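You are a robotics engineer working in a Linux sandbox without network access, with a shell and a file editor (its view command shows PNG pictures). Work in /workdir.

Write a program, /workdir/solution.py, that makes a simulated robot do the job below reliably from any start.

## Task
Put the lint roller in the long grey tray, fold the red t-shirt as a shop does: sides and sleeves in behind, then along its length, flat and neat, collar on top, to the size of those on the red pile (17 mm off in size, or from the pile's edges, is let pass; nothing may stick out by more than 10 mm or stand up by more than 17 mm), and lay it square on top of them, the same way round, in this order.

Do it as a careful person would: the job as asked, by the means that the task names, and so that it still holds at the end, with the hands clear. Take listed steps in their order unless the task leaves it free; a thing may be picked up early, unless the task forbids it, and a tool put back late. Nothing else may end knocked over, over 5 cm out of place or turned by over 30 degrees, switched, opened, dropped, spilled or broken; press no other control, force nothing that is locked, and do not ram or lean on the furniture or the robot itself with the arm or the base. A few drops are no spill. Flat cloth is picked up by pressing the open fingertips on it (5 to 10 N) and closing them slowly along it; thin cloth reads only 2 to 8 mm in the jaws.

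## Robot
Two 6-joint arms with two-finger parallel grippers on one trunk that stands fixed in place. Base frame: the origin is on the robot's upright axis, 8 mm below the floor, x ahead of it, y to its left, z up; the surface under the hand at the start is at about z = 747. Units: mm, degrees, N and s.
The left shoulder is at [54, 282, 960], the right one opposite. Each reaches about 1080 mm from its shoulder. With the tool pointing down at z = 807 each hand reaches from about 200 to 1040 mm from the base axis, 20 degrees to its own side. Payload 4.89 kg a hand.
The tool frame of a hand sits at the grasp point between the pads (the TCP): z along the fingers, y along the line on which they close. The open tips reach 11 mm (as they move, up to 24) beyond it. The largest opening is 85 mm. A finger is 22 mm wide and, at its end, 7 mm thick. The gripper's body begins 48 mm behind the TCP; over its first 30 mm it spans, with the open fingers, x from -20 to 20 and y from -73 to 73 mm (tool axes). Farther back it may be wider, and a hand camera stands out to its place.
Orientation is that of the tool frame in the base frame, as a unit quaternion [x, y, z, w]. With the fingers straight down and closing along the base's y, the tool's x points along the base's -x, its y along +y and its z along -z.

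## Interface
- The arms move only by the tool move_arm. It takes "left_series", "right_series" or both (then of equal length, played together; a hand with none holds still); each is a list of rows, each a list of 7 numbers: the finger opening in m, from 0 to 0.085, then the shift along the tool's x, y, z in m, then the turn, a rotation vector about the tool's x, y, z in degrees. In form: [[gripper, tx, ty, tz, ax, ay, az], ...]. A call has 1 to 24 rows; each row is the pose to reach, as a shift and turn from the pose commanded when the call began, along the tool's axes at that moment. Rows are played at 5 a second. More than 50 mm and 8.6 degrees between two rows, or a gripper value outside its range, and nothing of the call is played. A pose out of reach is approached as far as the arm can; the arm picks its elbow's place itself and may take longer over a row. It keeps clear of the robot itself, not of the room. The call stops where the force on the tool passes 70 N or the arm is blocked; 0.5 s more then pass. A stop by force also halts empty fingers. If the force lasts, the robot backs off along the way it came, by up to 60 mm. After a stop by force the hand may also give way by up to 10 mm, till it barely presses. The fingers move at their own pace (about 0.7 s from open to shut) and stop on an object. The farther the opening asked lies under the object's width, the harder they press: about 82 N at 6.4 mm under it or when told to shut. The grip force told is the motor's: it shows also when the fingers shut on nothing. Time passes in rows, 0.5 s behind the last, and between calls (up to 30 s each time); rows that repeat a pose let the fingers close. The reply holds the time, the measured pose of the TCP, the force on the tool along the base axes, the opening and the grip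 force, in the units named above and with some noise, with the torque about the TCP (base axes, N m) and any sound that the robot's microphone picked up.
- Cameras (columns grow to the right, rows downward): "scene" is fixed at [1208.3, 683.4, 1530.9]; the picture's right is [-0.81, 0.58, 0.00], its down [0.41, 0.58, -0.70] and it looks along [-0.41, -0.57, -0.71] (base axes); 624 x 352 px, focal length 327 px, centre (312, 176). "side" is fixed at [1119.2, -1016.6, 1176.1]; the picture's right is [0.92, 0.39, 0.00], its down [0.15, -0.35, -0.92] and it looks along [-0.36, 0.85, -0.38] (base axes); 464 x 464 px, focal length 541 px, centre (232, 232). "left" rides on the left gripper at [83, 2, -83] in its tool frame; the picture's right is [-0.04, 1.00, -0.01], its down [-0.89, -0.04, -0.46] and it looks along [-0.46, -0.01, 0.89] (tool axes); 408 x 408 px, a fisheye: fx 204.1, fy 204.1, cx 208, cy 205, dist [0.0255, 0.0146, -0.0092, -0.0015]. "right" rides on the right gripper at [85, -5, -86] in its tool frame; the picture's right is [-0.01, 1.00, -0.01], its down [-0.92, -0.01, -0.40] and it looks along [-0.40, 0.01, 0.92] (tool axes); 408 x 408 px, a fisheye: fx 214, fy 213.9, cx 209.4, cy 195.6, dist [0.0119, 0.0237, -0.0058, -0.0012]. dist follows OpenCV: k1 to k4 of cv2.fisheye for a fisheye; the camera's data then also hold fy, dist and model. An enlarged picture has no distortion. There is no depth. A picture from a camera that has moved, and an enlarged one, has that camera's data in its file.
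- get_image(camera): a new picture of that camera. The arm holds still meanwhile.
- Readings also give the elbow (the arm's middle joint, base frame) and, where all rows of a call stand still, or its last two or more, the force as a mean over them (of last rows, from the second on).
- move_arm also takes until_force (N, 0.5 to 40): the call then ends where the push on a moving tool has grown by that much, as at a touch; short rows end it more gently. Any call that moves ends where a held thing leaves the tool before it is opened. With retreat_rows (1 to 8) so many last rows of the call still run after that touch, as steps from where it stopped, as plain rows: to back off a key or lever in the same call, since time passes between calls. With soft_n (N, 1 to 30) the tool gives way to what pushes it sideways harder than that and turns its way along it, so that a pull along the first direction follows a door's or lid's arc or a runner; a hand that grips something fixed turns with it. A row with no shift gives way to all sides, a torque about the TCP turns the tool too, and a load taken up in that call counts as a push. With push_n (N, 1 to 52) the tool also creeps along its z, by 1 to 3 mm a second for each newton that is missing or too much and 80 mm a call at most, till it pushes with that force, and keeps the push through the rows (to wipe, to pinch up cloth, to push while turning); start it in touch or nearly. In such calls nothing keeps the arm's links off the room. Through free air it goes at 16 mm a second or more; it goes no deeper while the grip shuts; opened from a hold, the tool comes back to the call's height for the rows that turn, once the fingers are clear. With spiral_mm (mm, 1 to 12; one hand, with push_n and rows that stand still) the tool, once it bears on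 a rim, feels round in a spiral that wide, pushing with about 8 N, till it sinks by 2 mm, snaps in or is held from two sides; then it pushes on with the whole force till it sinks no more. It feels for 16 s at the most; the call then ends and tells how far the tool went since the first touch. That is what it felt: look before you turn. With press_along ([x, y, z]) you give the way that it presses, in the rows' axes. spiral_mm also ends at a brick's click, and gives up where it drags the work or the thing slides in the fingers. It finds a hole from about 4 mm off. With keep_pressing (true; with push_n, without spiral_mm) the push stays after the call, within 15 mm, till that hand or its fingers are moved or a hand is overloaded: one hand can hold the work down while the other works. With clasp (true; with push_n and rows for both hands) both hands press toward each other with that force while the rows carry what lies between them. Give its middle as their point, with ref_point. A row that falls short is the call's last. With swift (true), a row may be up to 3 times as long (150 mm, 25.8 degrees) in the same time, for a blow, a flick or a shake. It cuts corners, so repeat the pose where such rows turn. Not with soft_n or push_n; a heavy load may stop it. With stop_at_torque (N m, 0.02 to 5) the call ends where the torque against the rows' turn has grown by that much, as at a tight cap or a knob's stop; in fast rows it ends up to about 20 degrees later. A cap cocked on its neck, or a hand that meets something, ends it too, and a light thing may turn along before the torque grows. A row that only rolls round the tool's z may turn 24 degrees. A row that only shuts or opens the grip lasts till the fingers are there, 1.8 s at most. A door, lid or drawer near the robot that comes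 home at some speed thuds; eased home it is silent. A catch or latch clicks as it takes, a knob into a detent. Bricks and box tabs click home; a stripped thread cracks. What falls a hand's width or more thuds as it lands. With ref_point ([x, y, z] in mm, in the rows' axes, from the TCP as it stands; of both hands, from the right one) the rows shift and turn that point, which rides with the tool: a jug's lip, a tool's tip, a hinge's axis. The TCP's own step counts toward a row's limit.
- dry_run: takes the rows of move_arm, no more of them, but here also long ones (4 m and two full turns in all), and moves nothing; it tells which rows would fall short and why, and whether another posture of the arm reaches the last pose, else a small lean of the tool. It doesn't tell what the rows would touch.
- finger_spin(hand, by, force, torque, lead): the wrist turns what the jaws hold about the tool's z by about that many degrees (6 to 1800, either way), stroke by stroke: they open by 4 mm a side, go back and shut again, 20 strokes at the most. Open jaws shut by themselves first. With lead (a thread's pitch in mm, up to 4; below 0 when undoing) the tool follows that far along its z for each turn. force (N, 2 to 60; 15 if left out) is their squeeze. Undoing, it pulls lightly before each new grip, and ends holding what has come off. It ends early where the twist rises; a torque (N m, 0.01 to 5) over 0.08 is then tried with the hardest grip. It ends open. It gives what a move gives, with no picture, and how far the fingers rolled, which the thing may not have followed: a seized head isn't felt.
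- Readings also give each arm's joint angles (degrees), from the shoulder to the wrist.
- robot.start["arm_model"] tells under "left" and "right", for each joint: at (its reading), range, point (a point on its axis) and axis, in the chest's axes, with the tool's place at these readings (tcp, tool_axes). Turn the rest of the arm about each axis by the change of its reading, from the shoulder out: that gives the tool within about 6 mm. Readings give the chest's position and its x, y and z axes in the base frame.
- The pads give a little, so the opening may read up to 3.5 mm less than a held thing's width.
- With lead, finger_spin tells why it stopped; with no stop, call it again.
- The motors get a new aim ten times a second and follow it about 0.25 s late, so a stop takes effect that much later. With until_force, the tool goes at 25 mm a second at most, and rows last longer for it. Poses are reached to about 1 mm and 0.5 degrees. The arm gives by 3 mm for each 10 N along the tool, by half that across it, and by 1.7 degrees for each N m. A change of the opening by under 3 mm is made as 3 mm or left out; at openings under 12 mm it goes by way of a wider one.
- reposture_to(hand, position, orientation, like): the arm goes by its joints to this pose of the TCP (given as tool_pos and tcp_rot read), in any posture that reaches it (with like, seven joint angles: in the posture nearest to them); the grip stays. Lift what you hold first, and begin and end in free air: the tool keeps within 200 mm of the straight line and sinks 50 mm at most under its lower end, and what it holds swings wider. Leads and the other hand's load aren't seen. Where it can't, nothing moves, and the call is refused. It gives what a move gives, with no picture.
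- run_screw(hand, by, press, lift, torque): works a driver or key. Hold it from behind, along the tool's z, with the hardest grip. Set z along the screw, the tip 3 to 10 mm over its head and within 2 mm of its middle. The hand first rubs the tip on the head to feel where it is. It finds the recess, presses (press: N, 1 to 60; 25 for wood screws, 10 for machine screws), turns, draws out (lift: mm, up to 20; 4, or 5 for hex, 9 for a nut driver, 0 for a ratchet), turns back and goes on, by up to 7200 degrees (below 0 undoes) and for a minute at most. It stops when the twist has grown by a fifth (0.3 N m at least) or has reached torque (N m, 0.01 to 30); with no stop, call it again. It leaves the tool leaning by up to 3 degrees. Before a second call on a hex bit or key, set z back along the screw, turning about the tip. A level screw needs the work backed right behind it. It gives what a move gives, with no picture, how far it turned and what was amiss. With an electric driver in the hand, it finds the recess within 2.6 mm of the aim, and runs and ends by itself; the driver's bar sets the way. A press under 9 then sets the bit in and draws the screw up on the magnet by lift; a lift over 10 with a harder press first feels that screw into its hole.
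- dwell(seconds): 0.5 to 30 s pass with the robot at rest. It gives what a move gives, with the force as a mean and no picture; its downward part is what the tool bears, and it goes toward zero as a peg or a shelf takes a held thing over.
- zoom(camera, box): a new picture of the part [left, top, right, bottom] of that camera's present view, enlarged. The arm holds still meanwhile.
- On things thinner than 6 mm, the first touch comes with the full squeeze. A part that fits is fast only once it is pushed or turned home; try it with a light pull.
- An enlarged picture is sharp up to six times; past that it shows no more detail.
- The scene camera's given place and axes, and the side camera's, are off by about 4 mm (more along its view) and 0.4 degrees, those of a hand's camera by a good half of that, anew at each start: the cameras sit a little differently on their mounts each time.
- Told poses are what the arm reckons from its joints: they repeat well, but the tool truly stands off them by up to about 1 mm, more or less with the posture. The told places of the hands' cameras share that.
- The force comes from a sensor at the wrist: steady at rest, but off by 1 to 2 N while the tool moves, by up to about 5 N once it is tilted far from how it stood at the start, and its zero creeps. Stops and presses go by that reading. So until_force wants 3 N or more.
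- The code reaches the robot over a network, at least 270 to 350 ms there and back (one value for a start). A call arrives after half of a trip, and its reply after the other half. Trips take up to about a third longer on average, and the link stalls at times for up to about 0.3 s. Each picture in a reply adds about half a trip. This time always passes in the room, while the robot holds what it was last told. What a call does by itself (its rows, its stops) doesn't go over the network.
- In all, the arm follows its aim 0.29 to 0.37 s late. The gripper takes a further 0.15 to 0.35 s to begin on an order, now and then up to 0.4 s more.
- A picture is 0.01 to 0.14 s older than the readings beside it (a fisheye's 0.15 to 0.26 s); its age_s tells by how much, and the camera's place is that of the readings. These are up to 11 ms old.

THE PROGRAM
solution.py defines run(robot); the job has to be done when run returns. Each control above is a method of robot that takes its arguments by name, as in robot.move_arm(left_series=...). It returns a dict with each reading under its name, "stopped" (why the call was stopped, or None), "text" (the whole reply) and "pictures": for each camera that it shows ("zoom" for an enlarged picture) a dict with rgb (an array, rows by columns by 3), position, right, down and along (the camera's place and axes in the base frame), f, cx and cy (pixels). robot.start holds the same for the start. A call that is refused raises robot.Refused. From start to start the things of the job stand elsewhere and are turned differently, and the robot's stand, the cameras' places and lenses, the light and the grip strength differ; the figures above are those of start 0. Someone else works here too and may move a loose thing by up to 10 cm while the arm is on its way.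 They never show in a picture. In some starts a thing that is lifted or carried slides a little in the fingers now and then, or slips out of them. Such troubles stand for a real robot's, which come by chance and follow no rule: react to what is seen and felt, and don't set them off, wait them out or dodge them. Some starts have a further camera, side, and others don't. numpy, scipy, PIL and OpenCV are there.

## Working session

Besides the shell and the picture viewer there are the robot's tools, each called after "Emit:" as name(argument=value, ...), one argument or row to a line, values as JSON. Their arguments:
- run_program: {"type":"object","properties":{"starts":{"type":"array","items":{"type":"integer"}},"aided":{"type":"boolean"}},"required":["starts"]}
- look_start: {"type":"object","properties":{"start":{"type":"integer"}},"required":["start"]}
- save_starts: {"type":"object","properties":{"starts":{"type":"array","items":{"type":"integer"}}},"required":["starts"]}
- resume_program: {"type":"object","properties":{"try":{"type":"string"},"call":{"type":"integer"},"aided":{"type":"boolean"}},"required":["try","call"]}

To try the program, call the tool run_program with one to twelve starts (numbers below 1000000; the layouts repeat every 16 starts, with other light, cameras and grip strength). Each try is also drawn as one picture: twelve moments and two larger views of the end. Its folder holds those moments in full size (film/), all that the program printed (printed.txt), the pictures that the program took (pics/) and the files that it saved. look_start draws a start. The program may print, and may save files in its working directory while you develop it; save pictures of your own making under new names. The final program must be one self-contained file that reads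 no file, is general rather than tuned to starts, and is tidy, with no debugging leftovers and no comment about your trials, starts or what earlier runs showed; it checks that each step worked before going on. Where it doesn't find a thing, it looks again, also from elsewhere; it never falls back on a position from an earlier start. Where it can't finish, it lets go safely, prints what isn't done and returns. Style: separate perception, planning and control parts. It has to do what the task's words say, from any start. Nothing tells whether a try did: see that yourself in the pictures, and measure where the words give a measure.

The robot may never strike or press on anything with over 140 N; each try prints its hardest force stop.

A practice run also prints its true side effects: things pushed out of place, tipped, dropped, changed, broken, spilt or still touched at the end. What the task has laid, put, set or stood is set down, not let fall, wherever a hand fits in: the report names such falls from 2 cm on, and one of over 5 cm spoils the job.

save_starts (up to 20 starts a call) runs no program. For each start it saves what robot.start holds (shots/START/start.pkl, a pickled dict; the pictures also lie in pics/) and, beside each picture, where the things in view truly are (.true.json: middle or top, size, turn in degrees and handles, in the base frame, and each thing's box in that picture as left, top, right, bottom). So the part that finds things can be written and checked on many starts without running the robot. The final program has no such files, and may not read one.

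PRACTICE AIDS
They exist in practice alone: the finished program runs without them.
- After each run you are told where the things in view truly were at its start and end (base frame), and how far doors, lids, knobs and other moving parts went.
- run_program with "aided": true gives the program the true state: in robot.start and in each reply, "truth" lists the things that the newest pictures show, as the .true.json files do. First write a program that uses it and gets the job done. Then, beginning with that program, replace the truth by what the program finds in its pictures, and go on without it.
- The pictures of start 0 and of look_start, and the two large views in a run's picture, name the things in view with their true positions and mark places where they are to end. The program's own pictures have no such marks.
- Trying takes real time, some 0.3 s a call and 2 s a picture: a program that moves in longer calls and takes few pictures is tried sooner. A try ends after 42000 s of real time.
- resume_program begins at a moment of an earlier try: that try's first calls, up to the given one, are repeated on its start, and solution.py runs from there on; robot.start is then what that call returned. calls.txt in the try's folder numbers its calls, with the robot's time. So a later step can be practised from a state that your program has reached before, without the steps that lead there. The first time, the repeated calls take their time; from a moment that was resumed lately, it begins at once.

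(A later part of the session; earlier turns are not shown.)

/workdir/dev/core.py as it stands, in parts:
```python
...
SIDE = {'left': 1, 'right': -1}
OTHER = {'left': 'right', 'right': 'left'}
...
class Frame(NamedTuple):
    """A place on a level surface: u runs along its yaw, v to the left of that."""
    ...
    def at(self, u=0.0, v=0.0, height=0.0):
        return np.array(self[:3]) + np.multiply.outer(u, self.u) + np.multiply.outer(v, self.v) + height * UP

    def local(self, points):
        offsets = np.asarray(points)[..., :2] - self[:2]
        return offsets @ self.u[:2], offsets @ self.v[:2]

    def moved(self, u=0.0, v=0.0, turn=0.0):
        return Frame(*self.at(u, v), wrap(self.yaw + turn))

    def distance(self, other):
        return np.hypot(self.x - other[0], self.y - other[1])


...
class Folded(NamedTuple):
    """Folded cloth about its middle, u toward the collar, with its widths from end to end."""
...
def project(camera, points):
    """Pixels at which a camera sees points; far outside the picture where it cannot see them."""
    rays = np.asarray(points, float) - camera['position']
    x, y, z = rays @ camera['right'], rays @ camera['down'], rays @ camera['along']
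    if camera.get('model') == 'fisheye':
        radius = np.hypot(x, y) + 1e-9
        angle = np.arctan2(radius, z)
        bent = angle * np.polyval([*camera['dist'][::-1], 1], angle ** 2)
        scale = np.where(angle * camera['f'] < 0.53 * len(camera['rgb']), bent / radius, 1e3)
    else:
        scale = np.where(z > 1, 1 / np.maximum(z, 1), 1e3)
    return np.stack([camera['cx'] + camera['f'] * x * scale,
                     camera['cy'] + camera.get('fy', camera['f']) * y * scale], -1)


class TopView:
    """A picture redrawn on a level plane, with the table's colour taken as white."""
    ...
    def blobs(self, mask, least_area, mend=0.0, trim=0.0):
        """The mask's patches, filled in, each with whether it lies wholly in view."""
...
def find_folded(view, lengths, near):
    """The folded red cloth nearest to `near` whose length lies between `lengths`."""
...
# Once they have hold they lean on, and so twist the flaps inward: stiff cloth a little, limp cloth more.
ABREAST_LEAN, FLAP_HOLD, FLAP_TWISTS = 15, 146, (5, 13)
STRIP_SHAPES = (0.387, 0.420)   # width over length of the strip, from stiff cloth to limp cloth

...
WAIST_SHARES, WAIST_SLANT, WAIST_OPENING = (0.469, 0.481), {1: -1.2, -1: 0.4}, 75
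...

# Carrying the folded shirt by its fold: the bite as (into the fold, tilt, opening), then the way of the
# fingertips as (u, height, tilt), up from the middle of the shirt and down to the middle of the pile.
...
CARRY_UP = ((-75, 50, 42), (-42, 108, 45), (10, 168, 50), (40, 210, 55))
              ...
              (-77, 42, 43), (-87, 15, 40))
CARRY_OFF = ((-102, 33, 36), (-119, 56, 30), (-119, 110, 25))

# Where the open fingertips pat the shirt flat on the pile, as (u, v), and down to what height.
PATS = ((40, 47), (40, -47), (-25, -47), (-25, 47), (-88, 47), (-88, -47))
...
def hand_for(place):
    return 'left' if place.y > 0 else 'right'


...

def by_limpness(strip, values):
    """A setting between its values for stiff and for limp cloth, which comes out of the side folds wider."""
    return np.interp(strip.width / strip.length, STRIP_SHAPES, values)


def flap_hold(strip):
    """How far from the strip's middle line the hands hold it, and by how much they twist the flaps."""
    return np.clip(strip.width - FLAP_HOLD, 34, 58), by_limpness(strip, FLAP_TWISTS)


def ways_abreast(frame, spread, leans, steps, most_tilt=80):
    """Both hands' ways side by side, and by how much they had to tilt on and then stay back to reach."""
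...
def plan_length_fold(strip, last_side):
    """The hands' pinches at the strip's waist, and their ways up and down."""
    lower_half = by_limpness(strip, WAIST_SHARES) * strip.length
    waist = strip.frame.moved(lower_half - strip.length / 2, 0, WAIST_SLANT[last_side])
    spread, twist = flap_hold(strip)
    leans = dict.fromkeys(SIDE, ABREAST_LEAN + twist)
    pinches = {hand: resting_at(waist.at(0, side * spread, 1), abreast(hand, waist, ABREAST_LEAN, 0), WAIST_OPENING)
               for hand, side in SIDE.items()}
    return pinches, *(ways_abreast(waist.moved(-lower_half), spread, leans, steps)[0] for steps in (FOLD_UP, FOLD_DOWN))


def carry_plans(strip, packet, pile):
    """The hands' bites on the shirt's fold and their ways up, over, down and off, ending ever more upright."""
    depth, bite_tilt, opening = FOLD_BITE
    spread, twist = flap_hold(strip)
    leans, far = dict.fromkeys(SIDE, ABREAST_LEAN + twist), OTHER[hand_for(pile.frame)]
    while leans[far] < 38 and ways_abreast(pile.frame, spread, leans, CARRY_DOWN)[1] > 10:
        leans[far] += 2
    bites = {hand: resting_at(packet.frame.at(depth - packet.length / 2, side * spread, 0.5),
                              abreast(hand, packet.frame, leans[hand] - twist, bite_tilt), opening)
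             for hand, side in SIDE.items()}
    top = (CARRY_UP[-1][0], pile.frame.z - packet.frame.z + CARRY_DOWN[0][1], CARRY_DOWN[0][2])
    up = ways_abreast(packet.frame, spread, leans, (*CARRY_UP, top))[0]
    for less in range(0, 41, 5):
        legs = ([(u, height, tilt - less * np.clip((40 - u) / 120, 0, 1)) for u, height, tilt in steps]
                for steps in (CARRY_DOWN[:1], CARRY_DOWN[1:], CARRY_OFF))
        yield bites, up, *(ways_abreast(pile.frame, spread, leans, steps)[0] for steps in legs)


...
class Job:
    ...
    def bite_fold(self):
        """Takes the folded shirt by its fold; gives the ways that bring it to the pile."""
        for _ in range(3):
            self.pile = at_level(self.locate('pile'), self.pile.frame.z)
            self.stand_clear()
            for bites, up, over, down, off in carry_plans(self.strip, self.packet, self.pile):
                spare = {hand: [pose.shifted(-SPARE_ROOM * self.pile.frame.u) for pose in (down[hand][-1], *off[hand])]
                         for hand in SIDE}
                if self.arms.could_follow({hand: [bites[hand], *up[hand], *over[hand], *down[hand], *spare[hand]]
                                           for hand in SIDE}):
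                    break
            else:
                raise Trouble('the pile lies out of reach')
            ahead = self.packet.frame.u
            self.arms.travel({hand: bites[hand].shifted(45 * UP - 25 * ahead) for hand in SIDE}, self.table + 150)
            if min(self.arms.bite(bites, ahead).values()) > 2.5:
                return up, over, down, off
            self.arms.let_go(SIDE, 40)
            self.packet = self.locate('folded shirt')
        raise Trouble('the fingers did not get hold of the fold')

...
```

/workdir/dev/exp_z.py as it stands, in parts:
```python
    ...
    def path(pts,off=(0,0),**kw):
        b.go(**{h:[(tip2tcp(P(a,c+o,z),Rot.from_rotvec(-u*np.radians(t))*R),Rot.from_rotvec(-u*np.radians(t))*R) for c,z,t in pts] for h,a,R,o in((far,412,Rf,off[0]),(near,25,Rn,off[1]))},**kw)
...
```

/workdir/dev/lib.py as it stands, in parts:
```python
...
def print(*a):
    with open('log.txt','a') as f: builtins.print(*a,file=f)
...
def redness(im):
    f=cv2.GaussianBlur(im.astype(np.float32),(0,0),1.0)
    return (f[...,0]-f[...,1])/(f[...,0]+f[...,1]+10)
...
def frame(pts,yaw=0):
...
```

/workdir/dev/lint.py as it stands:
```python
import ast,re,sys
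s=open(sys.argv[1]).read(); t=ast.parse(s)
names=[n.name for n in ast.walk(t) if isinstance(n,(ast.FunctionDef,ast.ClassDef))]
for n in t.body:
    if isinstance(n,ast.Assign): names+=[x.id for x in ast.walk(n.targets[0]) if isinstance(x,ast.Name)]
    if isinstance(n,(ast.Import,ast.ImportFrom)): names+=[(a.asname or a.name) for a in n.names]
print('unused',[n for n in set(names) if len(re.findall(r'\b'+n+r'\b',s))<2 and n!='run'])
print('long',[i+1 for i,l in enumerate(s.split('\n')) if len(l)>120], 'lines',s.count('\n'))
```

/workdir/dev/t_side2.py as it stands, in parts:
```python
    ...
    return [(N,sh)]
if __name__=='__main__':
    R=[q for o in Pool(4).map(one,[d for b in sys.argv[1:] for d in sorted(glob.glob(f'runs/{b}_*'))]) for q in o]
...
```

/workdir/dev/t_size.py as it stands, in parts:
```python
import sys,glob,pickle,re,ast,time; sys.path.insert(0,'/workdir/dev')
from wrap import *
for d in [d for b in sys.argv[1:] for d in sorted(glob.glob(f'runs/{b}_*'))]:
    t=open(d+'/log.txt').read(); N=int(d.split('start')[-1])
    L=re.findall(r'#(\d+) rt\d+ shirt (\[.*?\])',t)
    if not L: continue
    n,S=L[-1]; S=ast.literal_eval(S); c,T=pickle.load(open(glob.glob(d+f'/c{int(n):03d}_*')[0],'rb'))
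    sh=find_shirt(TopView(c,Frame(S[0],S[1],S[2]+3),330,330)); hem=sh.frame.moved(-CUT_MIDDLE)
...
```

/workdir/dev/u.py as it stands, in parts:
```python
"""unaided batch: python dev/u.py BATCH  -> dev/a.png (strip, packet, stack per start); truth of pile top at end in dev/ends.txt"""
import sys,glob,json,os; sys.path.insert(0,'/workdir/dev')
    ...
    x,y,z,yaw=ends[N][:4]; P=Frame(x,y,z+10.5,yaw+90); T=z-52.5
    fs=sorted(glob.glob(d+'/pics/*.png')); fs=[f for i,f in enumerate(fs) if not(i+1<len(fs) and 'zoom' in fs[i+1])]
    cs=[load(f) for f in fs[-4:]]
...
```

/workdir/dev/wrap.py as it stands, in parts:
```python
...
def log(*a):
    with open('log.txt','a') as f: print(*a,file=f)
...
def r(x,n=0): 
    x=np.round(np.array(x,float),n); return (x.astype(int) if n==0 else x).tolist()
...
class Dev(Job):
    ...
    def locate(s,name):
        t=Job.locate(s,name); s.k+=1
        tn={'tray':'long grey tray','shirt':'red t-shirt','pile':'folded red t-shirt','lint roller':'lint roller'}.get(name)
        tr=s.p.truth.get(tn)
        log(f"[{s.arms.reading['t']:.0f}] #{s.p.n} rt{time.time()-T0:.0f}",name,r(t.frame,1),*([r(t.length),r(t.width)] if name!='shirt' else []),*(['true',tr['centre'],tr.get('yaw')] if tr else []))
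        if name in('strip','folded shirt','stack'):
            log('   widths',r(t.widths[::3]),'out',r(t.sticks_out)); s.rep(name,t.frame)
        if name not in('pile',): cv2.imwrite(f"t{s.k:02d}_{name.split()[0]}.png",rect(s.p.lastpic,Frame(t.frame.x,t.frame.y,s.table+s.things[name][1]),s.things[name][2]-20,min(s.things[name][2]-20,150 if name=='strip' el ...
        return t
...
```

```bash
cd /workdir && cmp solution.py dev/core.py && cat > dev/asym.py <<'E'
"""left/right edges against the print's axis, for strip, packet and stack"""
import sys,glob,json,os,re,ast,pickle; sys.path.insert(0,'/workdir/dev')
from wrap import *
from multiprocessing import Pool
cv2.setNumThreads(1)
def load(f):
    c=json.load(open(f[:-4]+'.json')); c={k:(np.array(v) if isinstance(v,list) else v) for k,v in c.items()}
    c['rgb']=cv2.imread(f)[...,::-1].copy(); return c
ends={int(l.split()[0]):[float(x) for x in l.split()[1:]] for l in open('dev/ends.txt') if l.strip()}
def views(d):
    N=int(d.split('start')[-1])
    if os.path.exists(d+'/log.txt'):
        t=open(d+'/log.txt').read(); o=[]
        for name,lev,rad in (('strip',8,290),('folded shirt',20,165),('stack',76,160)):
            L=re.findall(r'#(\d+) rt\d+ '+name+r' (\[.*?\])',t)
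            if not L: return None
            n,S=L[-1]; S=ast.literal_eval(S); c,T=pickle.load(open(glob.glob(d+f'/c{int(n):03d}_*')[0],'rb'))
            o.append(TopView(c,Frame(S[0],S[1],S[2]+lev),rad,rad))
        p=T['folded red t-shirt']; return o,Frame(*p['centre'],p['yaw']+90)
    x,y,z,yaw=ends[N][:4]; P=Frame(x,y,z+10.5,yaw+90); T=z-52.5
    fs=sorted(glob.glob(d+'/pics/*.png')); fs=[f for i,f in enumerate(fs) if not(i+1<len(fs) and 'zoom' in fs[i+1])]
    cs=[load(f) for f in fs[-4:]]
    near=lambda c,h:Frame(c['position'][0]+30,c['position'][1],T+h)
    return [TopView(cs[0],near(cs[0],8),290,290),TopView(cs[1],near(cs[1],20),165,165),TopView(cs[3],P._replace(z=T+76,yaw=0),160,160)],P
def one(d):
    q=views(d)
    if not q: return
    vs,P=q; o=dict(b=d[5:8],N=int(d.split('start')[-1]))
    for k,v,ls in zip('spe',vs,((370,490),(170,310),(170,330))):
        f=find_folded(v,ls,v.frame)
        if f is None: return
        b=min((b for b,_ in v.blobs(v.red,18000,mend=9,trim=3)),key=lambda b:f.frame.distance(v.xy[b].mean(0)))
        pr=max((p for p,_ in v.blobs(ndimage.binary_erosion(b,iterations=5)&~v.red,2000,trim=25)),key=np.sum,default=None)
        pr=max((p for p,_ in v.blobs(ndimage.binary_erosion(b,iterations=5)&~v.red,2000,mend=3)),key=np.sum,default=None)
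        if pr is None: return
        pu,pv=f.frame.local(v.xy[pr].mean(0)); U,V=f.frame.local(v.xy[b])
        tips=[]
        for s in (1,-1):
            m=(s*(V-pv)>25)&(s*(V-pv)<75); top=m&(U>U[m].max()-2.5); tips.append((U[top].mean(),V[top].mean()))
        cu,cv=np.mean(tips,0)
        ax=f.frame.moved(pu,pv,np.degrees(np.arctan2(cv-pv,cu-pu))); U2,V2=ax.local(v.xy[b])
        e=lambda at:(V2[abs(U2-at)<4].max(),-V2[abs(U2-at)<4].min())
        o[k]=dict(pv=pv,cv=cv,sh=e(115),wa=e(-40),W=f.width,yaw=f.frame.yaw,ax=ax.yaw,L=f.length)
        if k=='e':
            U3,V3=P.local(v.xy[b]); o['v']=(V3.min(),V3.max()); o['u']=(U3.min(),U3.max()); o['P']=P; o['yaw']=f.frame.yaw-P.yaw; o['axyaw']=ax.yaw-P.yaw; o['mid']=P.local(f.frame.at())[1]
    return o
if __name__=='__main__':
    R=[o for o in Pool(4).map(one,[d for b in sys.argv[1:] for d in sorted(glob.glob(f'runs/{b}_*'))]) if o]
    for o in R: o['side']=-1 if o['N']%16 in (8,9,10,12,15) else 1; o['P']=tuple(o['P'])
    pickle.dump(R,open('dev/asym.pkl','wb'))
    for o in sorted(R,key=lambda o:(o['side'],o['N']%16)):
        print(o['N']%16,o['N'],o['b'],'|'.join(f"{o[k]['pv']:+.0f},{o[k]['cv']:+.0f} w{r(o[k]['wa'])} s{r(o[k]['sh'])}".replace(', ',',') for k in 'spe'),f"y{o['yaw']:+.1f} ax{o['axyaw']:+.1f} m{o['mid']:+.0f} v{r(o['v'])}")
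E
python dev/asym.py 023 025 026 027 028
```

```text
8 312 023 +3,+4 w[82,86] s[76,87]|+3,+5 w[78,80] s[78,86]|+4,+9 w[80,84] s[78,94] y+1.5 ax+3.0 m+4 v[-82, 93]
8 360 026 -1,+5 w[88,83] s[74,83]|+1,+0 w[80,82] s[89,83]|-0,-4 w[80,83] s[93,88] y+1.4 ax-0.1 m+3 v[-87, 95]
9 393 028 +2,+7 w[85,89] s[79,88]|+2,+1 w[83,85] s[88,90]|+2,+4 w[80,85] s[90,95] y+3.5 ax+4.0 m+5 v[-86, 103]
12 364 025 -5,+3 w[97,83] s[86,85]|-6,-8 w[97,82] s[102,84]|-6,-11 w[94,84] s[111,91] y+3.2 ax+1.3 m+2 v[-96, 108]
12 364 027 -10,-4 w[104,81] s[97,84]|-11,-9 w[105,77] s[105,85]|-12,-15 w[106,77] s[118,85] y+3.9 ax+2.8 m-2 v[-103, 107]
15 351 025 +6,+4 w[80,92] s[81,91]|+5,+1 w[78,90] s[88,93]|+4,-3 w[82,91] s[98,95] y+2.8 ax+0.1 m+6 v[-88, 107]
15 351 027 -5,+5 w[97,81] s[83,86]|-6,+3 w[98,77] s[87,84]|-1,+12 w[91,82] s[86,101] y+2.2 ax+6.5 m+10 v[-82, 108]
2 354 026 +3,-1 w[84,93] s[86,83]|+0,-2 w[86,88] s[97,91]|+2,+4 w[87,86] s[95,99] y+0.2 ax+0.8 m-4 v[-101, 95]
6 390 028 -2,+2 w[87,80] s[82,81]|-3,+1 w[86,75] s[87,86]|-4,+1 w[88,75] s[96,93] y-1.5 ax+0.2 m-6 v[-101, 88]
7 311 023 -2,+2 w[89,85] s[85,85]|-4,-3 w[86,82] s[87,85]|-3,+2 w[91,82] s[96,95] y-0.7 ax+1.1 m-3 v[-100, 94]
7 391 028 +2,+3 w[81,85] s[79,83]|+1,+1 w[79,79] s[83,83]|+3,+2 w[78,82] s[84,87] y+1.5 ax+1.2 m-1 v[-86, 87]
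11 363 026 -6,-7 w[85,76] s[87,71]|-4,-8 w[79,73] s[93,80]|-7,-7 w[86,72] s[99,84] y-1.3 ax-1.5 m-6 v[-99, 85]
11 363 027 -1,-3 w[84,83] s[87,80]|-2,-4 w[81,78] s[92,86]|-3,+3 w[82,77] s[93,97] y-0.2 ax+1.8 m-5 v[-101, 89]
14 318 023 -2,-0 w[90,85] s[85,83]|-4,-2 w[88,78] s[89,84]|-5,-2 w[89,81] s[93,85] y+0.7 ax+1.6 m+1 v[-88, 92]
14 398 028 +6,+4 w[81,94] s[80,89]|+4,+6 w[82,93] s[83,95]|+6,+12 w[83,92] s[85,104] y-0.7 ax+1.4 m-5 v[-100, 90]
```

```bash
cd /workdir && python - <<'E'
s=open('dev/asym.py').read()
a=s.index("        pr=max((p for p,_ in v.blobs(ndimage.binary_erosion(b,iterations=5)&~v.red,2000,trim"); b=s.index("        if pr is None")
s=s[:a]+"        inn=ndimage.binary_erosion(b,iterations=5); lo,hi=np.percentile(v.g[inn],[45,96]); pr=max((p for p,_ in v.blobs(inn&(v.g>(lo+hi)/2),2000,mend=3)),key=np.sum,default=None)\n"+s[b:]
open('dev/asym.py','w').write(s)
E
python dev/asym.py 023 025 026 027 028
```

```text
multiprocessing.pool.RemoteTraceback: 
"""
Traceback (most recent call last):
  File "/workdir/dev/asym.py", line 38, in one
    m=(s*(V-pv)>25)&(s*(V-pv)<75); top=m&(U>U[m].max()-2.5); tips.append((U[top].mean(),V[top].mean()))
                                            ~~~~~~~~^^
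ValueError: zero-size array to reduction operation maximum which has no identity
"""

The above exception was the direct cause of the following exception:

Traceback (most recent call last):
  File "/workdir/dev/asym.py", line 47, in <module>
    R=[o for o in Pool(4).map(one,[d for b in sys.argv[1:] for d in sorted(glob.glob(f'runs/{b}_*'))]) if o]
                  ~~~~~~~~~~~^^^^^^^^^^^^^^^^^^^^^^^^^^^^^^^^^^^^^^^^^^^^^^^^^^^^^^^^^^^^^^^^^^^^^^^^^
ValueError: zero-size array to reduction operation maximum which has no identity
```

```bash
cd /workdir && python - <<'E'
s=open('dev/asym.py').read()
s=s.replace("lo,hi=np.percentile(v.g[inn],[45,96])","lo,hi=np.percentile(v.g[inn],[45,95 if k=='s' else 89])").replace("if pr is None: return","if pr is None or pr.sum()>11000: print('bad',d,k); return")
open('dev/asym.py','w').write(s)
E
python dev/asym.py 023 025 026 027 028
```

```text
bad runs/023_start313 p
bad runs/025_start344 pmultiprocessing.pool.RemoteTraceback: 
"""
Traceback (most recent call last):
  File "/workdir/dev/asym.py", line 42, in one
    o[k]=dict(pv=pv,cv=cv,sh=e(115),wa=e(-40),W=f.width,yaw=f.frame.yaw,ax=ax.yaw,L=f.length)
                             ~^^^^^
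  File "/workdir/dev/asym.py", line 41, in <lambda>
    e=lambda at:(V2[abs(U2-at)<4].max(),-V2[abs(U2-at)<4].min())
                 ~~~~~~~~~~~~~~~~~~~~^^
ValueError: zero-size array to reduction operation maximum which has no identity
"""

The above exception was the direct cause of the following exception:

Traceback (most recent call last):
  File "/workdir/dev/asym.py", line 47, in <module>
    R=[o for o in Pool(4).map(one,[d for b in sys.argv[1:] for d in sorted(glob.glob(f'runs/{b}_*'))]) if o]
                  ~~~~~~~~~~~^^^^^^^^^^^^^^^^^^^^^^^^^^^^^^^^^^^^^^^^^^^^^^^^^^^^^^^^^^^^^^^^^^^^^^^^^
ValueError: zero-size array to reduction operation maximum which has no identity
```

```bash
cd /workdir && python - <<'E'
s=open('dev/asym.py').read()
a=s.index("        inn=ndimage"); b=s.index("        if pr is None")
s=s[:a]+"        inn=ndimage.binary_erosion(b,iterations=5); pr=max((p for p,_ in v.blobs(inn&(v.redness<0.6*np.median(v.redness[inn])),2000,mend=3)),key=np.sum,default=None)\n"+s[b:]
open('dev/asym.py','w').write(s)
E
python dev/asym.py 023 025 026 027 028 2>&1 | tail -70
```

```text
bad runs/023_start305 p
bad runs/023_start309 p
bad runs/023_start310 p
bad runs/026_start358 p
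bad runs/026_start361 p
bad runs/026_start362 p
bad runs/027_start362 p
bad runs/025_start300 p
bad runs/025_start316 p
bad runs/025_start332 p
bad runs/025_start335 p
bad runs/025_start337 p
bad runs/026_start365 p
bad runs/026_start367 p
bad runs/026_start380 p
bad runs/028_start385 p
bad runs/028_start386 p
bad runs/028_start387 p
bad runs/028_start389 p
bad runs/023_start319 p
bad runs/023_start328 p
bad runs/025_start344 p
bad runs/025_start348 p
bad runs/027_start290 p
bad runs/027_start298 p
bad runs/027_start305 e
bad runs/028_start392 p
bad runs/023_start313 p
bad runs/023_start314 p
bad runs/026_start352 p
bad runs/026_start355 p
bad runs/026_start356 p
bad runs/027_start313 p
bad runs/027_start335 e
bad runs/027_start339 p
bad runs/027_start348 p
bad runs/028_start394 p
bad runs/028_start396 e
bad runs/028_start399 p
8 312 023 +3,+4 w[82,87] s[77,87]|+3,+5 w[78,80] s[78,86]|+4,+9 w[80,84] s[78,94] y+1.5 ax+3.0 m+4 v[-82, 93]
8 360 026 -1,+5 w[88,83] s[75,83]|+1,+0 w[80,82] s[89,84]|-0,-4 w[81,83] s[93,88] y+1.4 ax-0.1 m+3 v[-87, 95]
9 393 028 +2,+7 w[85,89] s[79,88]|+2,+1 w[82,85] s[88,90]|+2,+4 w[80,85] s[90,95] y+3.5 ax+4.0 m+5 v[-86, 103]
12 364 025 -5,+3 w[97,83] s[86,85]|-6,-8 w[97,82] s[102,84]|-6,-11 w[94,84] s[111,91] y+3.2 ax+1.3 m+2 v[-96, 108]
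12 364 027 -10,-4 w[104,81] s[97,84]|-11,-9 w[105,78] s[105,85]|-11,-15 w[106,77] s[118,85] y+3.9 ax+2.8 m-2 v[-103, 107]
15 351 025 +6,+4 w[80,92] s[81,91]|+5,+1 w[78,90] s[88,93]|+4,-3 w[82,91] s[98,95] y+2.8 ax+0.1 m+6 v[-88, 107]
15 351 027 -5,+5 w[97,81] s[83,86]|-6,+3 w[98,77] s[87,84]|-1,+12 w[91,82] s[86,101] y+2.2 ax+6.5 m+10 v[-82, 108]
2 354 026 +3,-1 w[84,92] s[85,83]|+0,-2 w[86,87] s[97,91]|+2,+4 w[87,86] s[95,99] y+0.2 ax+0.9 m-4 v[-101, 95]
6 390 028 -2,+2 w[87,80] s[82,81]|-3,+1 w[86,74] s[87,86]|-4,+1 w[87,75] s[95,93] y-1.5 ax+0.2 m-6 v[-101, 88]
7 311 023 -2,+2 w[89,85] s[85,85]|-4,-3 w[86,83] s[88,85]|-3,+2 w[91,82] s[96,95] y-0.7 ax+1.1 m-3 v[-100, 94]
7 391 028 +2,+3 w[81,85] s[79,83]|+1,+1 w[78,80] s[83,83]|+3,+2 w[78,82] s[84,86] y+1.5 ax+1.2 m-1 v[-86, 87]
11 363 026 -6,-7 w[85,76] s[87,71]|-4,-8 w[80,72] s[93,80]|-7,-7 w[86,72] s[99,84] y-1.3 ax-1.4 m-6 v[-99, 85]
11 363 027 -2,-3 w[84,83] s[87,80]|-2,-4 w[80,78] s[92,86]|-3,+3 w[81,77] s[93,97] y-0.2 ax+1.9 m-5 v[-101, 89]
14 318 023 -2,-0 w[90,85] s[85,83]|-4,-2 w[88,80] s[89,84]|-5,-2 w[88,81] s[93,85] y+0.7 ax+1.6 m+1 v[-88, 92]
14 398 028 +6,+4 w[81,93] s[80,89]|+4,+6 w[82,93] s[83,95]|+6,+12 w[83,92] s[85,104] y-0.7 ax+1.4 m-5 v[-100, 90]
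```

```bash
cd /workdir && python - <<'E'
s=open('dev/asym.py').read()
s=s.replace("inn=ndimage.binary_erosion(b,iterations=5)","h=cv2.fillConvexPoly(np.zeros(b.shape,np.uint8),cv2.convexHull(np.argwhere(b)[:,::-1].astype(np.int32)),1); inn=ndimage.binary_erosion(h,iterations=14)").replace("print('bad',d,k)","print('bad',d,k,pr is None or pr.sum())")
open('dev/asym.py','w').write(s)
E
python dev/asym.py 023 025 026 027 028 2>&1 | tail -70
```

```text
8 312 023 +3,+4 w[82,87] s[77,87]|+3,+5 w[78,80] s[78,86]|+4,+9 w[79,84] s[78,94] y+1.5 ax+3.1 m+4 v[-82, 93]
8 328 023 +7,+11 w[78,90] s[65,86]|+6,+9 w[71,82] s[81,94]|+6,+5 w[74,86] s[88,98] y+4.3 ax+3.7 m+4 v[-85, 103]
8 344 025 +6,+10 w[78,87] s[71,86]|+3,+5 w[76,82] s[78,86]|+3,+2 w[80,82] s[88,91] y+2.6 ax+2.2 m+2 v[-86, 98]
8 360 026 -1,+5 w[88,83] s[75,83]|+1,+0 w[80,82] s[89,84]|-0,-4 w[81,83] s[93,88] y+1.4 ax-0.1 m+3 v[-87, 95]
8 392 028 -6,+4 w[95,80] s[83,83]|-7,-10 w[93,77] s[105,84]|-8,-8 w[96,78] s[103,88] y+0.9 ax+0.8 m-1 v[-97, 98]
9 313 023 +1,+5 w[86,88] s[80,86]|+1,+1 w[83,85] s[85,86]|+1,-2 w[83,86] s[92,89] y+1.9 ax+1.0 m-1 v[-91, 93]
9 361 026 +1,+5 w[85,84] s[77,83]|+0,+3 w[78,78] s[88,90]|-0,-3 w[79,81] s[98,95] y-1.1 ax-2.1 m-3 v[-101, 92]
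9 313 027 +2,+6 w[84,88] s[79,86]|+3,+2 w[81,86] s[85,89]|+2,+2 w[85,86] s[93,96] y+0.7 ax+0.6 m-2 v[-97, 95]
9 393 028 +2,+7 w[85,89] s[79,88]|+2,+1 w[83,85] s[88,90]|+2,+4 w[81,85] s[90,95] y+3.5 ax+4.0 m+5 v[-86, 103]
10 314 023 -1,+4 w[89,86] s[83,86]|-2,-7 w[88,83] s[102,88]|-2,-5 w[88,85] s[104,96] y+1.6 ax+0.7 m-1 v[-100, 101]
10 362 026 -11,-8 w[103,81] s[98,77]|-12,-17 w[102,79] s[114,83]|-14,-22 w[104,79] s[126,88] y+1.3 ax-1.5 m-1 v[-107, 108]
10 298 027 -1,+2 w[91,87] s[84,85]|-3,-10 w[86,81] s[99,82]|-4,-12 w[89,81] s[106,86] y+1.5 ax-1.2 m-1 v[-96, 99]
10 362 027 -10,-10 w[100,81] s[99,77]|-10,-13 w[97,77] s[106,80]|-11,-15 w[99,78] s[112,84] y+2.9 ax+1.5 m+0 v[-96, 103]
10 394 028 -5,-3 w[92,82] s[88,78]|-6,-5 w[91,78] s[93,82]|-7,-7 w[91,76] s[101,86] y-0.7 ax-0.8 m+0 v[-95, 94]
12 300 025 -8,-1 w[95,75] s[83,77]|-8,-9 w[88,71] s[96,80]|-7,-9 w[91,75] s[105,88] y+0.6 ax-0.1 m-2 v[-98, 97]
12 316 025 -7,-4 w[94,77] s[88,77]|-8,-15 w[87,71] s[104,78]|-7,-14 w[87,73] s[107,84] y+0.2 ax-2.2 m-0 v[-95, 96]
12 332 025 -11,-4 w[99,74] s[91,76]|-10,-12 w[96,74] s[103,80]|-11,-12 w[97,74] s[107,81] y+2.1 ax+1.5 m+4 v[-88, 103]
12 348 025 -9,-4 w[102,78] s[90,80]|-11,-14 w[99,78] s[113,86]|-10,-17 w[99,78] s[118,88] y+1.7 ax-0.6 m-0 v[-103, 105]
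12 364 025 -5,+3 w[97,83] s[86,85]|-6,-8 w[97,82] s[102,84]|-6,-11 w[94,84] s[111,91] y+3.2 ax+1.3 m+2 v[-96, 108]
12 380 026 -10,-1 w[97,72] s[82,77]|-8,-8 w[86,71] s[91,76]|-7,-5 w[86,72] s[98,86] y+4.1 ax+4.7 m+9 v[-81, 106]
12 348 027 +4,+13 w[82,87] s[74,91]|+3,+9 w[80,82] s[83,95]|+4,+16 w[82,84] s[81,102] y+2.3 ax+6.4 m-5 v[-96, 92]
12 364 027 -10,-4 w[104,81] s[97,84]|-11,-9 w[105,77] s[105,85]|-12,-15 w[105,77] s[118,85] y+3.9 ax+2.8 m-2 v[-103, 107]
12 396 028 -14,-4 w[107,74] s[93,77]|-12,-17 w[94,74] s[113,80]|-14,-23 w[96,75] s[119,80] y+3.1 ax-0.3 m+5 v[-93, 107]
15 319 023 +2,+1 w[82,87] s[82,81]|+3,-2 w[79,87] s[87,86]|+1,-2 w[82,85] s[93,90] y+1.0 ax-0.4 m+1 v[-90, 95]
15 335 025 -1,+0 w[92,90] s[87,83]|-0,-4 w[88,86] s[98,89]|-1,-8 w[88,87] s[110,96] y+0.8 ax-1.7 m+2 v[-100, 108]
15 351 025 +6,+4 w[80,92] s[81,91]|+5,+1 w[78,90] s[88,93]|+4,-3 w[82,91] s[98,95] y+2.8 ax+0.1 m+6 v[-88, 107]
15 367 026 +1,+6 w[85,84] s[78,86]|-0,-8 w[78,79] s[97,85]|-1,-10 w[81,80] s[103,86] y+2.8 ax-0.4 m+3 v[-88, 102]
15 335 027 +1,+3 w[88,90] s[82,84]|+1,-2 w[86,85] s[87,83]|-0,-7 w[85,85] s[98,86] y+0.7 ax-1.8 m-1 v[-94, 93]
15 351 027 -5,+5 w[97,81] s[83,86]|-6,+3 w[97,77] s[87,84]|-1,+12 w[91,82] s[86,102] y+2.2 ax+6.6 m+10 v[-82, 108]
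15 399 028 -8,+1 w[95,75] s[81,77]|-9,-13 w[87,69] s[99,77]|-8,-13 w[86,70] s[102,79] y+3.4 ax+1.7 m+7 v[-82, 102]
0 352 026 +1,+5 w[86,87] s[82,88]|+0,+1 w[82,82] s[88,91]|+1,+2 w[83,83] s[95,98] y+0.3 ax+0.8 m+4 v[-94, 101]
1 305 023 +6,+4 w[82,94] s[80,89]|+4,+9 w[80,87] s[87,99]|+7,+11 w[78,92] s[90,109] y+0.1 ax+1.5 m-6 v[-106, 96]
1 337 025 -1,-4 w[87,86] s[87,80]|-3,-4 w[84,84] s[86,82]|-3,-0 w[89,84] s[95,92] y-1.8 ax-0.8 m-4 v[-99, 89]
1 305 027 +1,+3 w[84,88] s[82,84]|+2,+4 w[81,87] s[84,90]|+4,+5 w[80,92] s[90,101] y+1.8 ax+2.1 m-2 v[-96, 98]
1 385 028 +6,+6 w[83,94] s[80,92]|+6,+6 w[80,90] s[84,96]|+6,+7 w[79,90] s[89,104] y+1.9 ax+2.5 m-1 v[-95, 99]
2 354 026 +3,-1 w[84,92] s[85,83]|+0,-2 w[86,87] s[98,91]|+2,+4 w[87,86] s[95,99] y+0.2 ax+0.9 m-4 v[-101, 95]
2 290 027 +4,+7 w[83,90] s[79,87]|+1,+7 w[83,84] s[83,95]|+1,+9 w[83,81] s[87,98] y+0.1 ax+2.6 m-2 v[-95, 93]
2 386 028 +7,+3 w[80,96] s[81,88]|+5,+2 w[79,89] s[85,91]|+6,+6 w[74,89] s[90,103] y-1.9 ax-2.1 m-1 v[-100, 94]
3 355 026 +0,+7 w[84,83] s[76,86]|-1,+6 w[86,79] s[83,88]|-1,+9 w[88,78] s[86,96] y+1.2 ax+4.9 m-3 v[-93, 94]
3 339 027 -0,+3 w[87,85] s[81,85]|-2,+5 w[89,80] s[85,88]|-0,+10 w[88,81] s[85,97] y+0.1 ax+3.4 m+2 v[-89, 95]
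3 387 028 -1,+4 w[87,83] s[78,82]|-3,-7 w[88,83] s[80,78]|-3,-2 w[90,83] s[90,83] y+1.4 ax+2.0 m-6 v[-95, 83]
4 356 026 +5,+6 w[82,93] s[81,89]|+4,+3 w[80,90] s[87,95]|+5,+6 w[79,90] s[91,101] y+0.8 ax+0.8 m-6 v[-102, 92]
5 309 023 -2,-2 w[87,84] s[87,81]|-2,+0 w[84,79] s[91,90]|-2,+2 w[86,79] s[95,95] y+3.9 ax+5.3 m-0 v[-93, 103]
5 389 028 -7,-4 w[92,77] s[87,77]|-8,-1 w[91,74] s[91,82]|-7,-3 w[92,78] s[93,84] y+0.2 ax+1.6 m+3 v[-86, 92]
6 310 023 +2,+2 w[81,85] s[79,84]|+1,+0 w[79,77] s[82,86]|-0,+1 w[83,79] s[89,88] y+1.5 ax+2.1 m-4 v[-92, 91]
6 358 026 -2,-5 w[86,85] s[86,77]|-3,-9 w[82,83] s[90,79]|-1,-2 w[85,84] s[92,87] y+0.5 ax+0.1 m+5 v[-84, 96]
6 390 028 -2,+2 w[87,80] s[82,81]|-3,+1 w[86,75] s[87,86]|-3,+1 w[87,75] s[96,93] y-1.5 ax+0.1 m-6 v[-101, 88]
7 311 023 -2,+2 w[89,85] s[85,85]|-4,-3 w[86,82] s[87,85]|-3,+2 w[91,82] s[96,95] y-0.7 ax+1.1 m-3 v[-100, 94]
7 391 028 +2,+3 w[81,85] s[79,83]|+1,+1 w[78,80] s[83,83]|+3,+2 w[78,82] s[84,87] y+1.5 ax+1.2 m-1 v[-86, 87]
11 363 026 -6,-7 w[85,76] s[87,71]|-4,-8 w[79,72] s[93,80]|-7,-7 w[86,72] s[99,84] y-1.3 ax-1.4 m-6 v[-99, 85]
11 363 027 -2,-3 w[84,83] s[87,80]|-2,-4 w[81,78] s[92,86]|-3,+3 w[82,77] s[93,97] y-0.2 ax+1.9 m-5 v[-101, 89]
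13 365 026 +6,-3 w[80,96] s[83,85]|+5,-1 w[80,93] s[89,93]|+4,+2 w[83,93] s[93,100] y-2.6 ax-3.0 m-4 v[-105, 91]
14 318 023 -2,-0 w[90,85] s[85,83]|-4,-2 w[89,78] s[89,84]|-5,-2 w[88,80] s[93,85] y+0.7 ax+1.6 m+1 v[-88, 92]
14 398 028 +6,+4 w[81,93] s[80,89]|+4,+6 w[82,93] s[83,95]|+6,+12 w[83,92] s[85,105] y-0.7 ax+1.4 m-5 v[-100, 90]
```

```bash
cd /workdir && sed -i "s/ax=ax.yaw,L=f.length)/ax=ax.yaw,L=f.length,Wm=f.widths.max(),W0=f.widths[0],W1=f.widths[-1])/" dev/asym.py && python dev/asym.py 022 023 025 026 027 028 >/dev/null 2>&1; cat > dev/asym2.py <<'E'
import pickle,numpy as np
R=pickle.load(open('dev/asym.pkl','rb'))
TW={'023':((.387,.417),(4,9)),'025':((.387,.417),(4,9)),'026':((.387,.417),(4,9)),'027':((.387,.42),(4,13)),'028':((.387,.42),(5,13))}
R=[o for o in R if o['b'] in TW]
for o in R: o['tw']=np.interp(o['s']['W']/o['s']['L'],*TW[o['b']])
def reg(y,xs,sel=lambda o:True):
    Q=[o for o in R if sel(o)]
    Y=np.array([eval(y,{},o) for o in Q]); X=np.array([[1]+[eval(x,{},o) for x in xs] for o in Q]); m=X.mean(0); X[:,1:]-=m[1:]
    c=np.linalg.lstsq(X,Y,rcond=None)[0]; res=Y-X@c; s=np.sqrt(res@res/(len(Y)-len(c))); se=s*np.sqrt(np.diag(np.linalg.inv(X.T@X)))
    print(f'{y}: n{len(Y)} sd {Y.std():.2f}->{s:.2f} =',f'{c[0]:.1f}',*[f'{a:+.2f}(±{b:.2f})*[{x}-{k:.1f}]' for a,b,x,k in zip(c[1:],se[1:],xs,m[1:])])
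reg('yaw',['side']); reg('yaw',['side',"p['yaw']-s['yaw']"]); reg('yaw',['side',"p['yaw']-s['yaw']","P[3]-p['yaw']","P[0]","P[1]"])
reg('axyaw',['side',"p['ax']-p['yaw']"])
reg('sum(v)/2',['side']); reg('sum(v)/2',['side',"p['yaw']-s['yaw']","P[3]-p['yaw']","P[0]","P[1]"])
reg('mid',['side',"P[0]","P[1]"])
reg('sum(u)/2',['side',"P[0]","P[1]","p['L']"]); reg('u[0]',["P[0]","P[1]","p['L']"]); reg('u[1]',["P[0]","P[1]","p['L']"])
reg("e['Wm']",["p['Wm']","tw"]); reg("e['Wm']",["p['W1']","tw"]); reg("e['Wm']",["p['W1']","tw","s['W']"]); reg("e['Wm']",["p['W1']","tw","s['W']","s['W1']","p['W0']"]); reg("e['Wm']",["s['W']","tw","s['W1']"]);reg("p['W1']",["s['W']","tw","s['W1']"])
reg("e['Wm']",[],lambda o:o['b']>'026')
E
python dev/asym2.py
```

```text
Traceback (most recent call last):
  File "/workdir/dev/asym2.py", line 11, in <module>
    reg('yaw',['side']); reg('yaw',['side',"p['yaw']-s['yaw']"]); reg('yaw',['side',"p['yaw']-s['yaw']","P[3]-p['yaw']","P[0]","P[1]"])
    ~~~^^^^^^^^^^^^^^^^
  File "/workdir/dev/asym2.py", line 8, in reg
    Y=np.array([eval(y,{},o) for o in Q]); X=np.array([[1]+[eval(x,{},o) for x in xs] for o in Q]); m=X.mean(0); X[:,1:]-=m[1:]
                                                                                                                 ^^^^^^^^^^^^^^
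numpy._core._exceptions._UFuncOutputCastingError: Cannot cast ufunc 'subtract' output from dtype('float64') to dtype('int64') with casting rule 'same_kind'
```

```bash
cd /workdir && sed -i 's/\[\[1\]+/[[1.]+/' dev/asym2.py && python dev/asym2.py
```

```text
yaw: n54 sd 1.60->1.40 = 1.2 -0.83(±0.19)*[side--0.1]
yaw: n54 sd 1.60->1.39 = 1.2 -0.53(±0.33)*[side--0.1] +0.13(±0.12)*[p['yaw']-s['yaw']-0.4]
yaw: n54 sd 1.60->1.39 = 1.2 -0.40(±0.36)*[side--0.1] +0.21(±0.14)*[p['yaw']-s['yaw']-0.4] +0.03(±0.05)*[P[3]-p['yaw']--3.2] +0.01(±0.01)*[P[0]-631.9] +0.00(±0.00)*[P[1]--382.0]
axyaw: n54 sd 2.13->1.62 = 1.1 -0.29(±0.23)*[side--0.1] +1.05(±0.16)*[p['ax']-p['yaw']--0.2]
sum(v)/2: n54 sd 4.96->4.28 = 1.4 -2.66(±0.59)*[side--0.1]
sum(v)/2: n54 sd 4.96->4.23 = 1.4 -0.92(±1.09)*[side--0.1] +0.86(±0.43)*[p['yaw']-s['yaw']-0.4] +0.09(±0.14)*[P[3]-p['yaw']--3.2] +0.02(±0.02)*[P[0]-631.9] -0.00(±0.01)*[P[1]--382.0]
mid: n54 sd 3.82->3.40 = -0.1 -1.98(±0.47)*[side--0.1] +0.01(±0.01)*[P[0]-631.9] -0.01(±0.01)*[P[1]--382.0]
sum(u)/2: n54 sd 4.79->4.72 = 1.2 -0.56(±0.66)*[side--0.1] +0.03(±0.02)*[P[0]-631.9] +0.02(±0.01)*[P[1]--382.0] -0.20(±0.16)*[p['L']-228.9]
u[0]: n54 sd 5.37->5.02 = -115.1 +0.02(±0.02)*[P[0]-631.9] +0.01(±0.01)*[P[1]--382.0] -0.49(±0.17)*[p['L']-228.9]
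u[1]: n54 sd 5.01->4.91 = 117.5 +0.03(±0.02)*[P[0]-631.9] +0.03(±0.01)*[P[1]--382.0] +0.12(±0.16)*[p['L']-228.9]
e['Wm']: n54 sd 8.76->4.93 = 190.3 +0.95(±0.10)*[p['Wm']-180.3] +0.31(±0.32)*[tw-6.9]
e['Wm']: n54 sd 8.76->4.54 = 190.3 +0.87(±0.08)*[p['W1']-178.5] +0.34(±0.29)*[tw-6.9]
e['Wm']: n54 sd 8.76->4.03 = 190.3 +0.70(±0.09)*[p['W1']-178.5] -1.06(±0.45)*[tw-6.9] +0.92(±0.24)*[s['W']-174.5]
e['Wm']: n54 sd 8.76->4.10 = 190.3 +0.69(±0.09)*[p['W1']-178.5] -1.03(±0.47)*[tw-6.9] +0.84(±0.29)*[s['W']-174.5] +0.07(±0.20)*[s['W1']-166.3] +0.02(±0.14)*[p['W0']-168.1]
e['Wm']: n54 sd 8.76->5.97 = 190.3 +1.53(±0.37)*[s['W']-174.5] -1.66(±0.66)*[tw-6.9] +0.43(±0.24)*[s['W1']-166.3]
p['W1']: n54 sd 8.27->6.43 = 178.5 +0.98(±0.40)*[s['W']-174.5] -0.89(±0.71)*[tw-6.9] +0.49(±0.26)*[s['W1']-166.3]
e['Wm']: n23 sd 7.64->7.81 = 189.0
```

```bash
cd /workdir && python - <<'E'
s=open('dev/core.py').read()
def rep(a,b):
    global s
    assert s.count(a)==1,a
    s=s.replace(a,b)
rep('''ABREAST_LEAN, FLAP_HOLD, FLAP_TWISTS = 15, 146, (5, 13)
''','''ABREAST_LEAN, FLAP_HOLD = 15, 146
FOLD_TWISTS, CARRY_TWISTS = (5, 13), (2, 13.5)
''')
rep('''CARRY_OFF = ((-102, 33, 36), (-119, 56, 30), (-119, 110, 25))
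''','''CARRY_OFF = ((-102, 33, 36), (-119, 56, 30), (-119, 110, 25))
CARRY_AIM = {1: (-1, 1.5, -0.3), -1: (-1, -1.5, -1.7)}  # (u, v, turn), as the side folded first spreads more
''')
rep('''def by_limpness(strip, values):
    """A setting between its values for stiff and for limp cloth, which comes out of the side folds wider."""
    return np.interp(strip.width / strip.length, STRIP_SHAPES, values)


def flap_hold(strip):
    """How far from the strip's middle line the hands hold it, and by how much they twist the flaps."""
    return np.clip(strip.width - FLAP_HOLD, 34, 58), by_limpness(strip, FLAP_TWISTS)
''','''def by_limpness(values, strip, packet=None):
    """A setting between its values for stiff and for limp cloth, which comes out of each fold wider."""
    width = (strip.width + packet.widths.max()) / 2 if packet else strip.width
    return np.interp(width / strip.length, STRIP_SHAPES, values)


def flap_hold(strip):
    """How far from the strip's middle line the hands hold it."""
    return np.clip(strip.width - FLAP_HOLD, 34, 58)
''')
rep("by_limpness(strip, WAIST_SHARES)","by_limpness(WAIST_SHARES, strip)")
rep('''    spread, twist = flap_hold(strip)
    leans = dict''','''    spread, twist = flap_hold(strip), by_limpness(FOLD_TWISTS, strip)
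    leans = dict''')
rep('''def carry_plans(strip, packet, pile):''','''def carry_plans(strip, packet, pile, last_side):''')
rep('''    spread, twist = flap_hold(strip)
    leans, far = dict.fromkeys(SIDE, ABREAST_LEAN + twist), OTHER[hand_for(pile.frame)]
    while leans[far] < 38 and ways_abreast(pile.frame, spread''','''    spread, twist = flap_hold(strip), by_limpness(CARRY_TWISTS, strip, packet)
    aim = pile.frame.moved(*CARRY_AIM[last_side])
    leans, far = dict.fromkeys(SIDE, ABREAST_LEAN + twist), OTHER[hand_for(aim)]
    while leans[far] < 38 and ways_abreast(aim, spread''')
rep("top = (CARRY_UP[-1][0], pile.frame.z - packet","top = (CARRY_UP[-1][0], aim.z - packet")
rep("yield bites, up, *(ways_abreast(pile.frame, spread","yield bites, up, *(ways_abreast(aim, spread")
rep("carry_plans(self.strip, self.packet, self.pile):","carry_plans(self.strip, self.packet, self.pile, self.last_side):")
open('dev/core.py','w').write(s)
E
python dev/lint.py dev/core.py; python - <<'E'
import sys; sys.path.insert(0,'/workdir/dev')
from wrap import *
s=Folded(Frame(760,0,740,0),436,np.array([178.,175,170]),2,True); p=Folded(Frame(720,0,740,1),228,np.array([168.,175,180]),2,True); P=Folded(Frame(620,-400,800,-3),220,np.array([180.]*3),1,True)
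for side in (1,-1):
    b,u,o,d,f=next(carry_plans(s,p,P,side)); print([r(d[h][-1].tcp) for h in SIDE], by_limpness(CARRY_TWISTS,s,p),by_limpness(FOLD_TWISTS,s)); plan_length_fold(s,side)
E
cat dev/exp_023.py
```

```text
unused []
long [] lines 1147
[[521, -349, 832], [516, -436, 832]] 9.008062274117314 8.485126494300802
[[522, -350, 832], [515, -437, 832]] 9.008062274117314 8.485126494300802
import sys; sys.path.insert(0,'/workdir/dev')
from wrap import *
@guarded
def run(robot):
    j=Dev(robot)
    j.stow_roller(); j.fold_sides(); log('VAR',j.last_side,r(flap_hold(j.strip))); j.fold_length()
    try: j.stack()
    except Trouble as t: log('note',t)
    j.final('END'); j.stand_clear()
```

```bash
cd /workdir && grep -c CARRY_AIM dev/core.py && cp dev/core.py dev/core_029.py && cp dev/exp_023.py solution.py
```

```text
2
```

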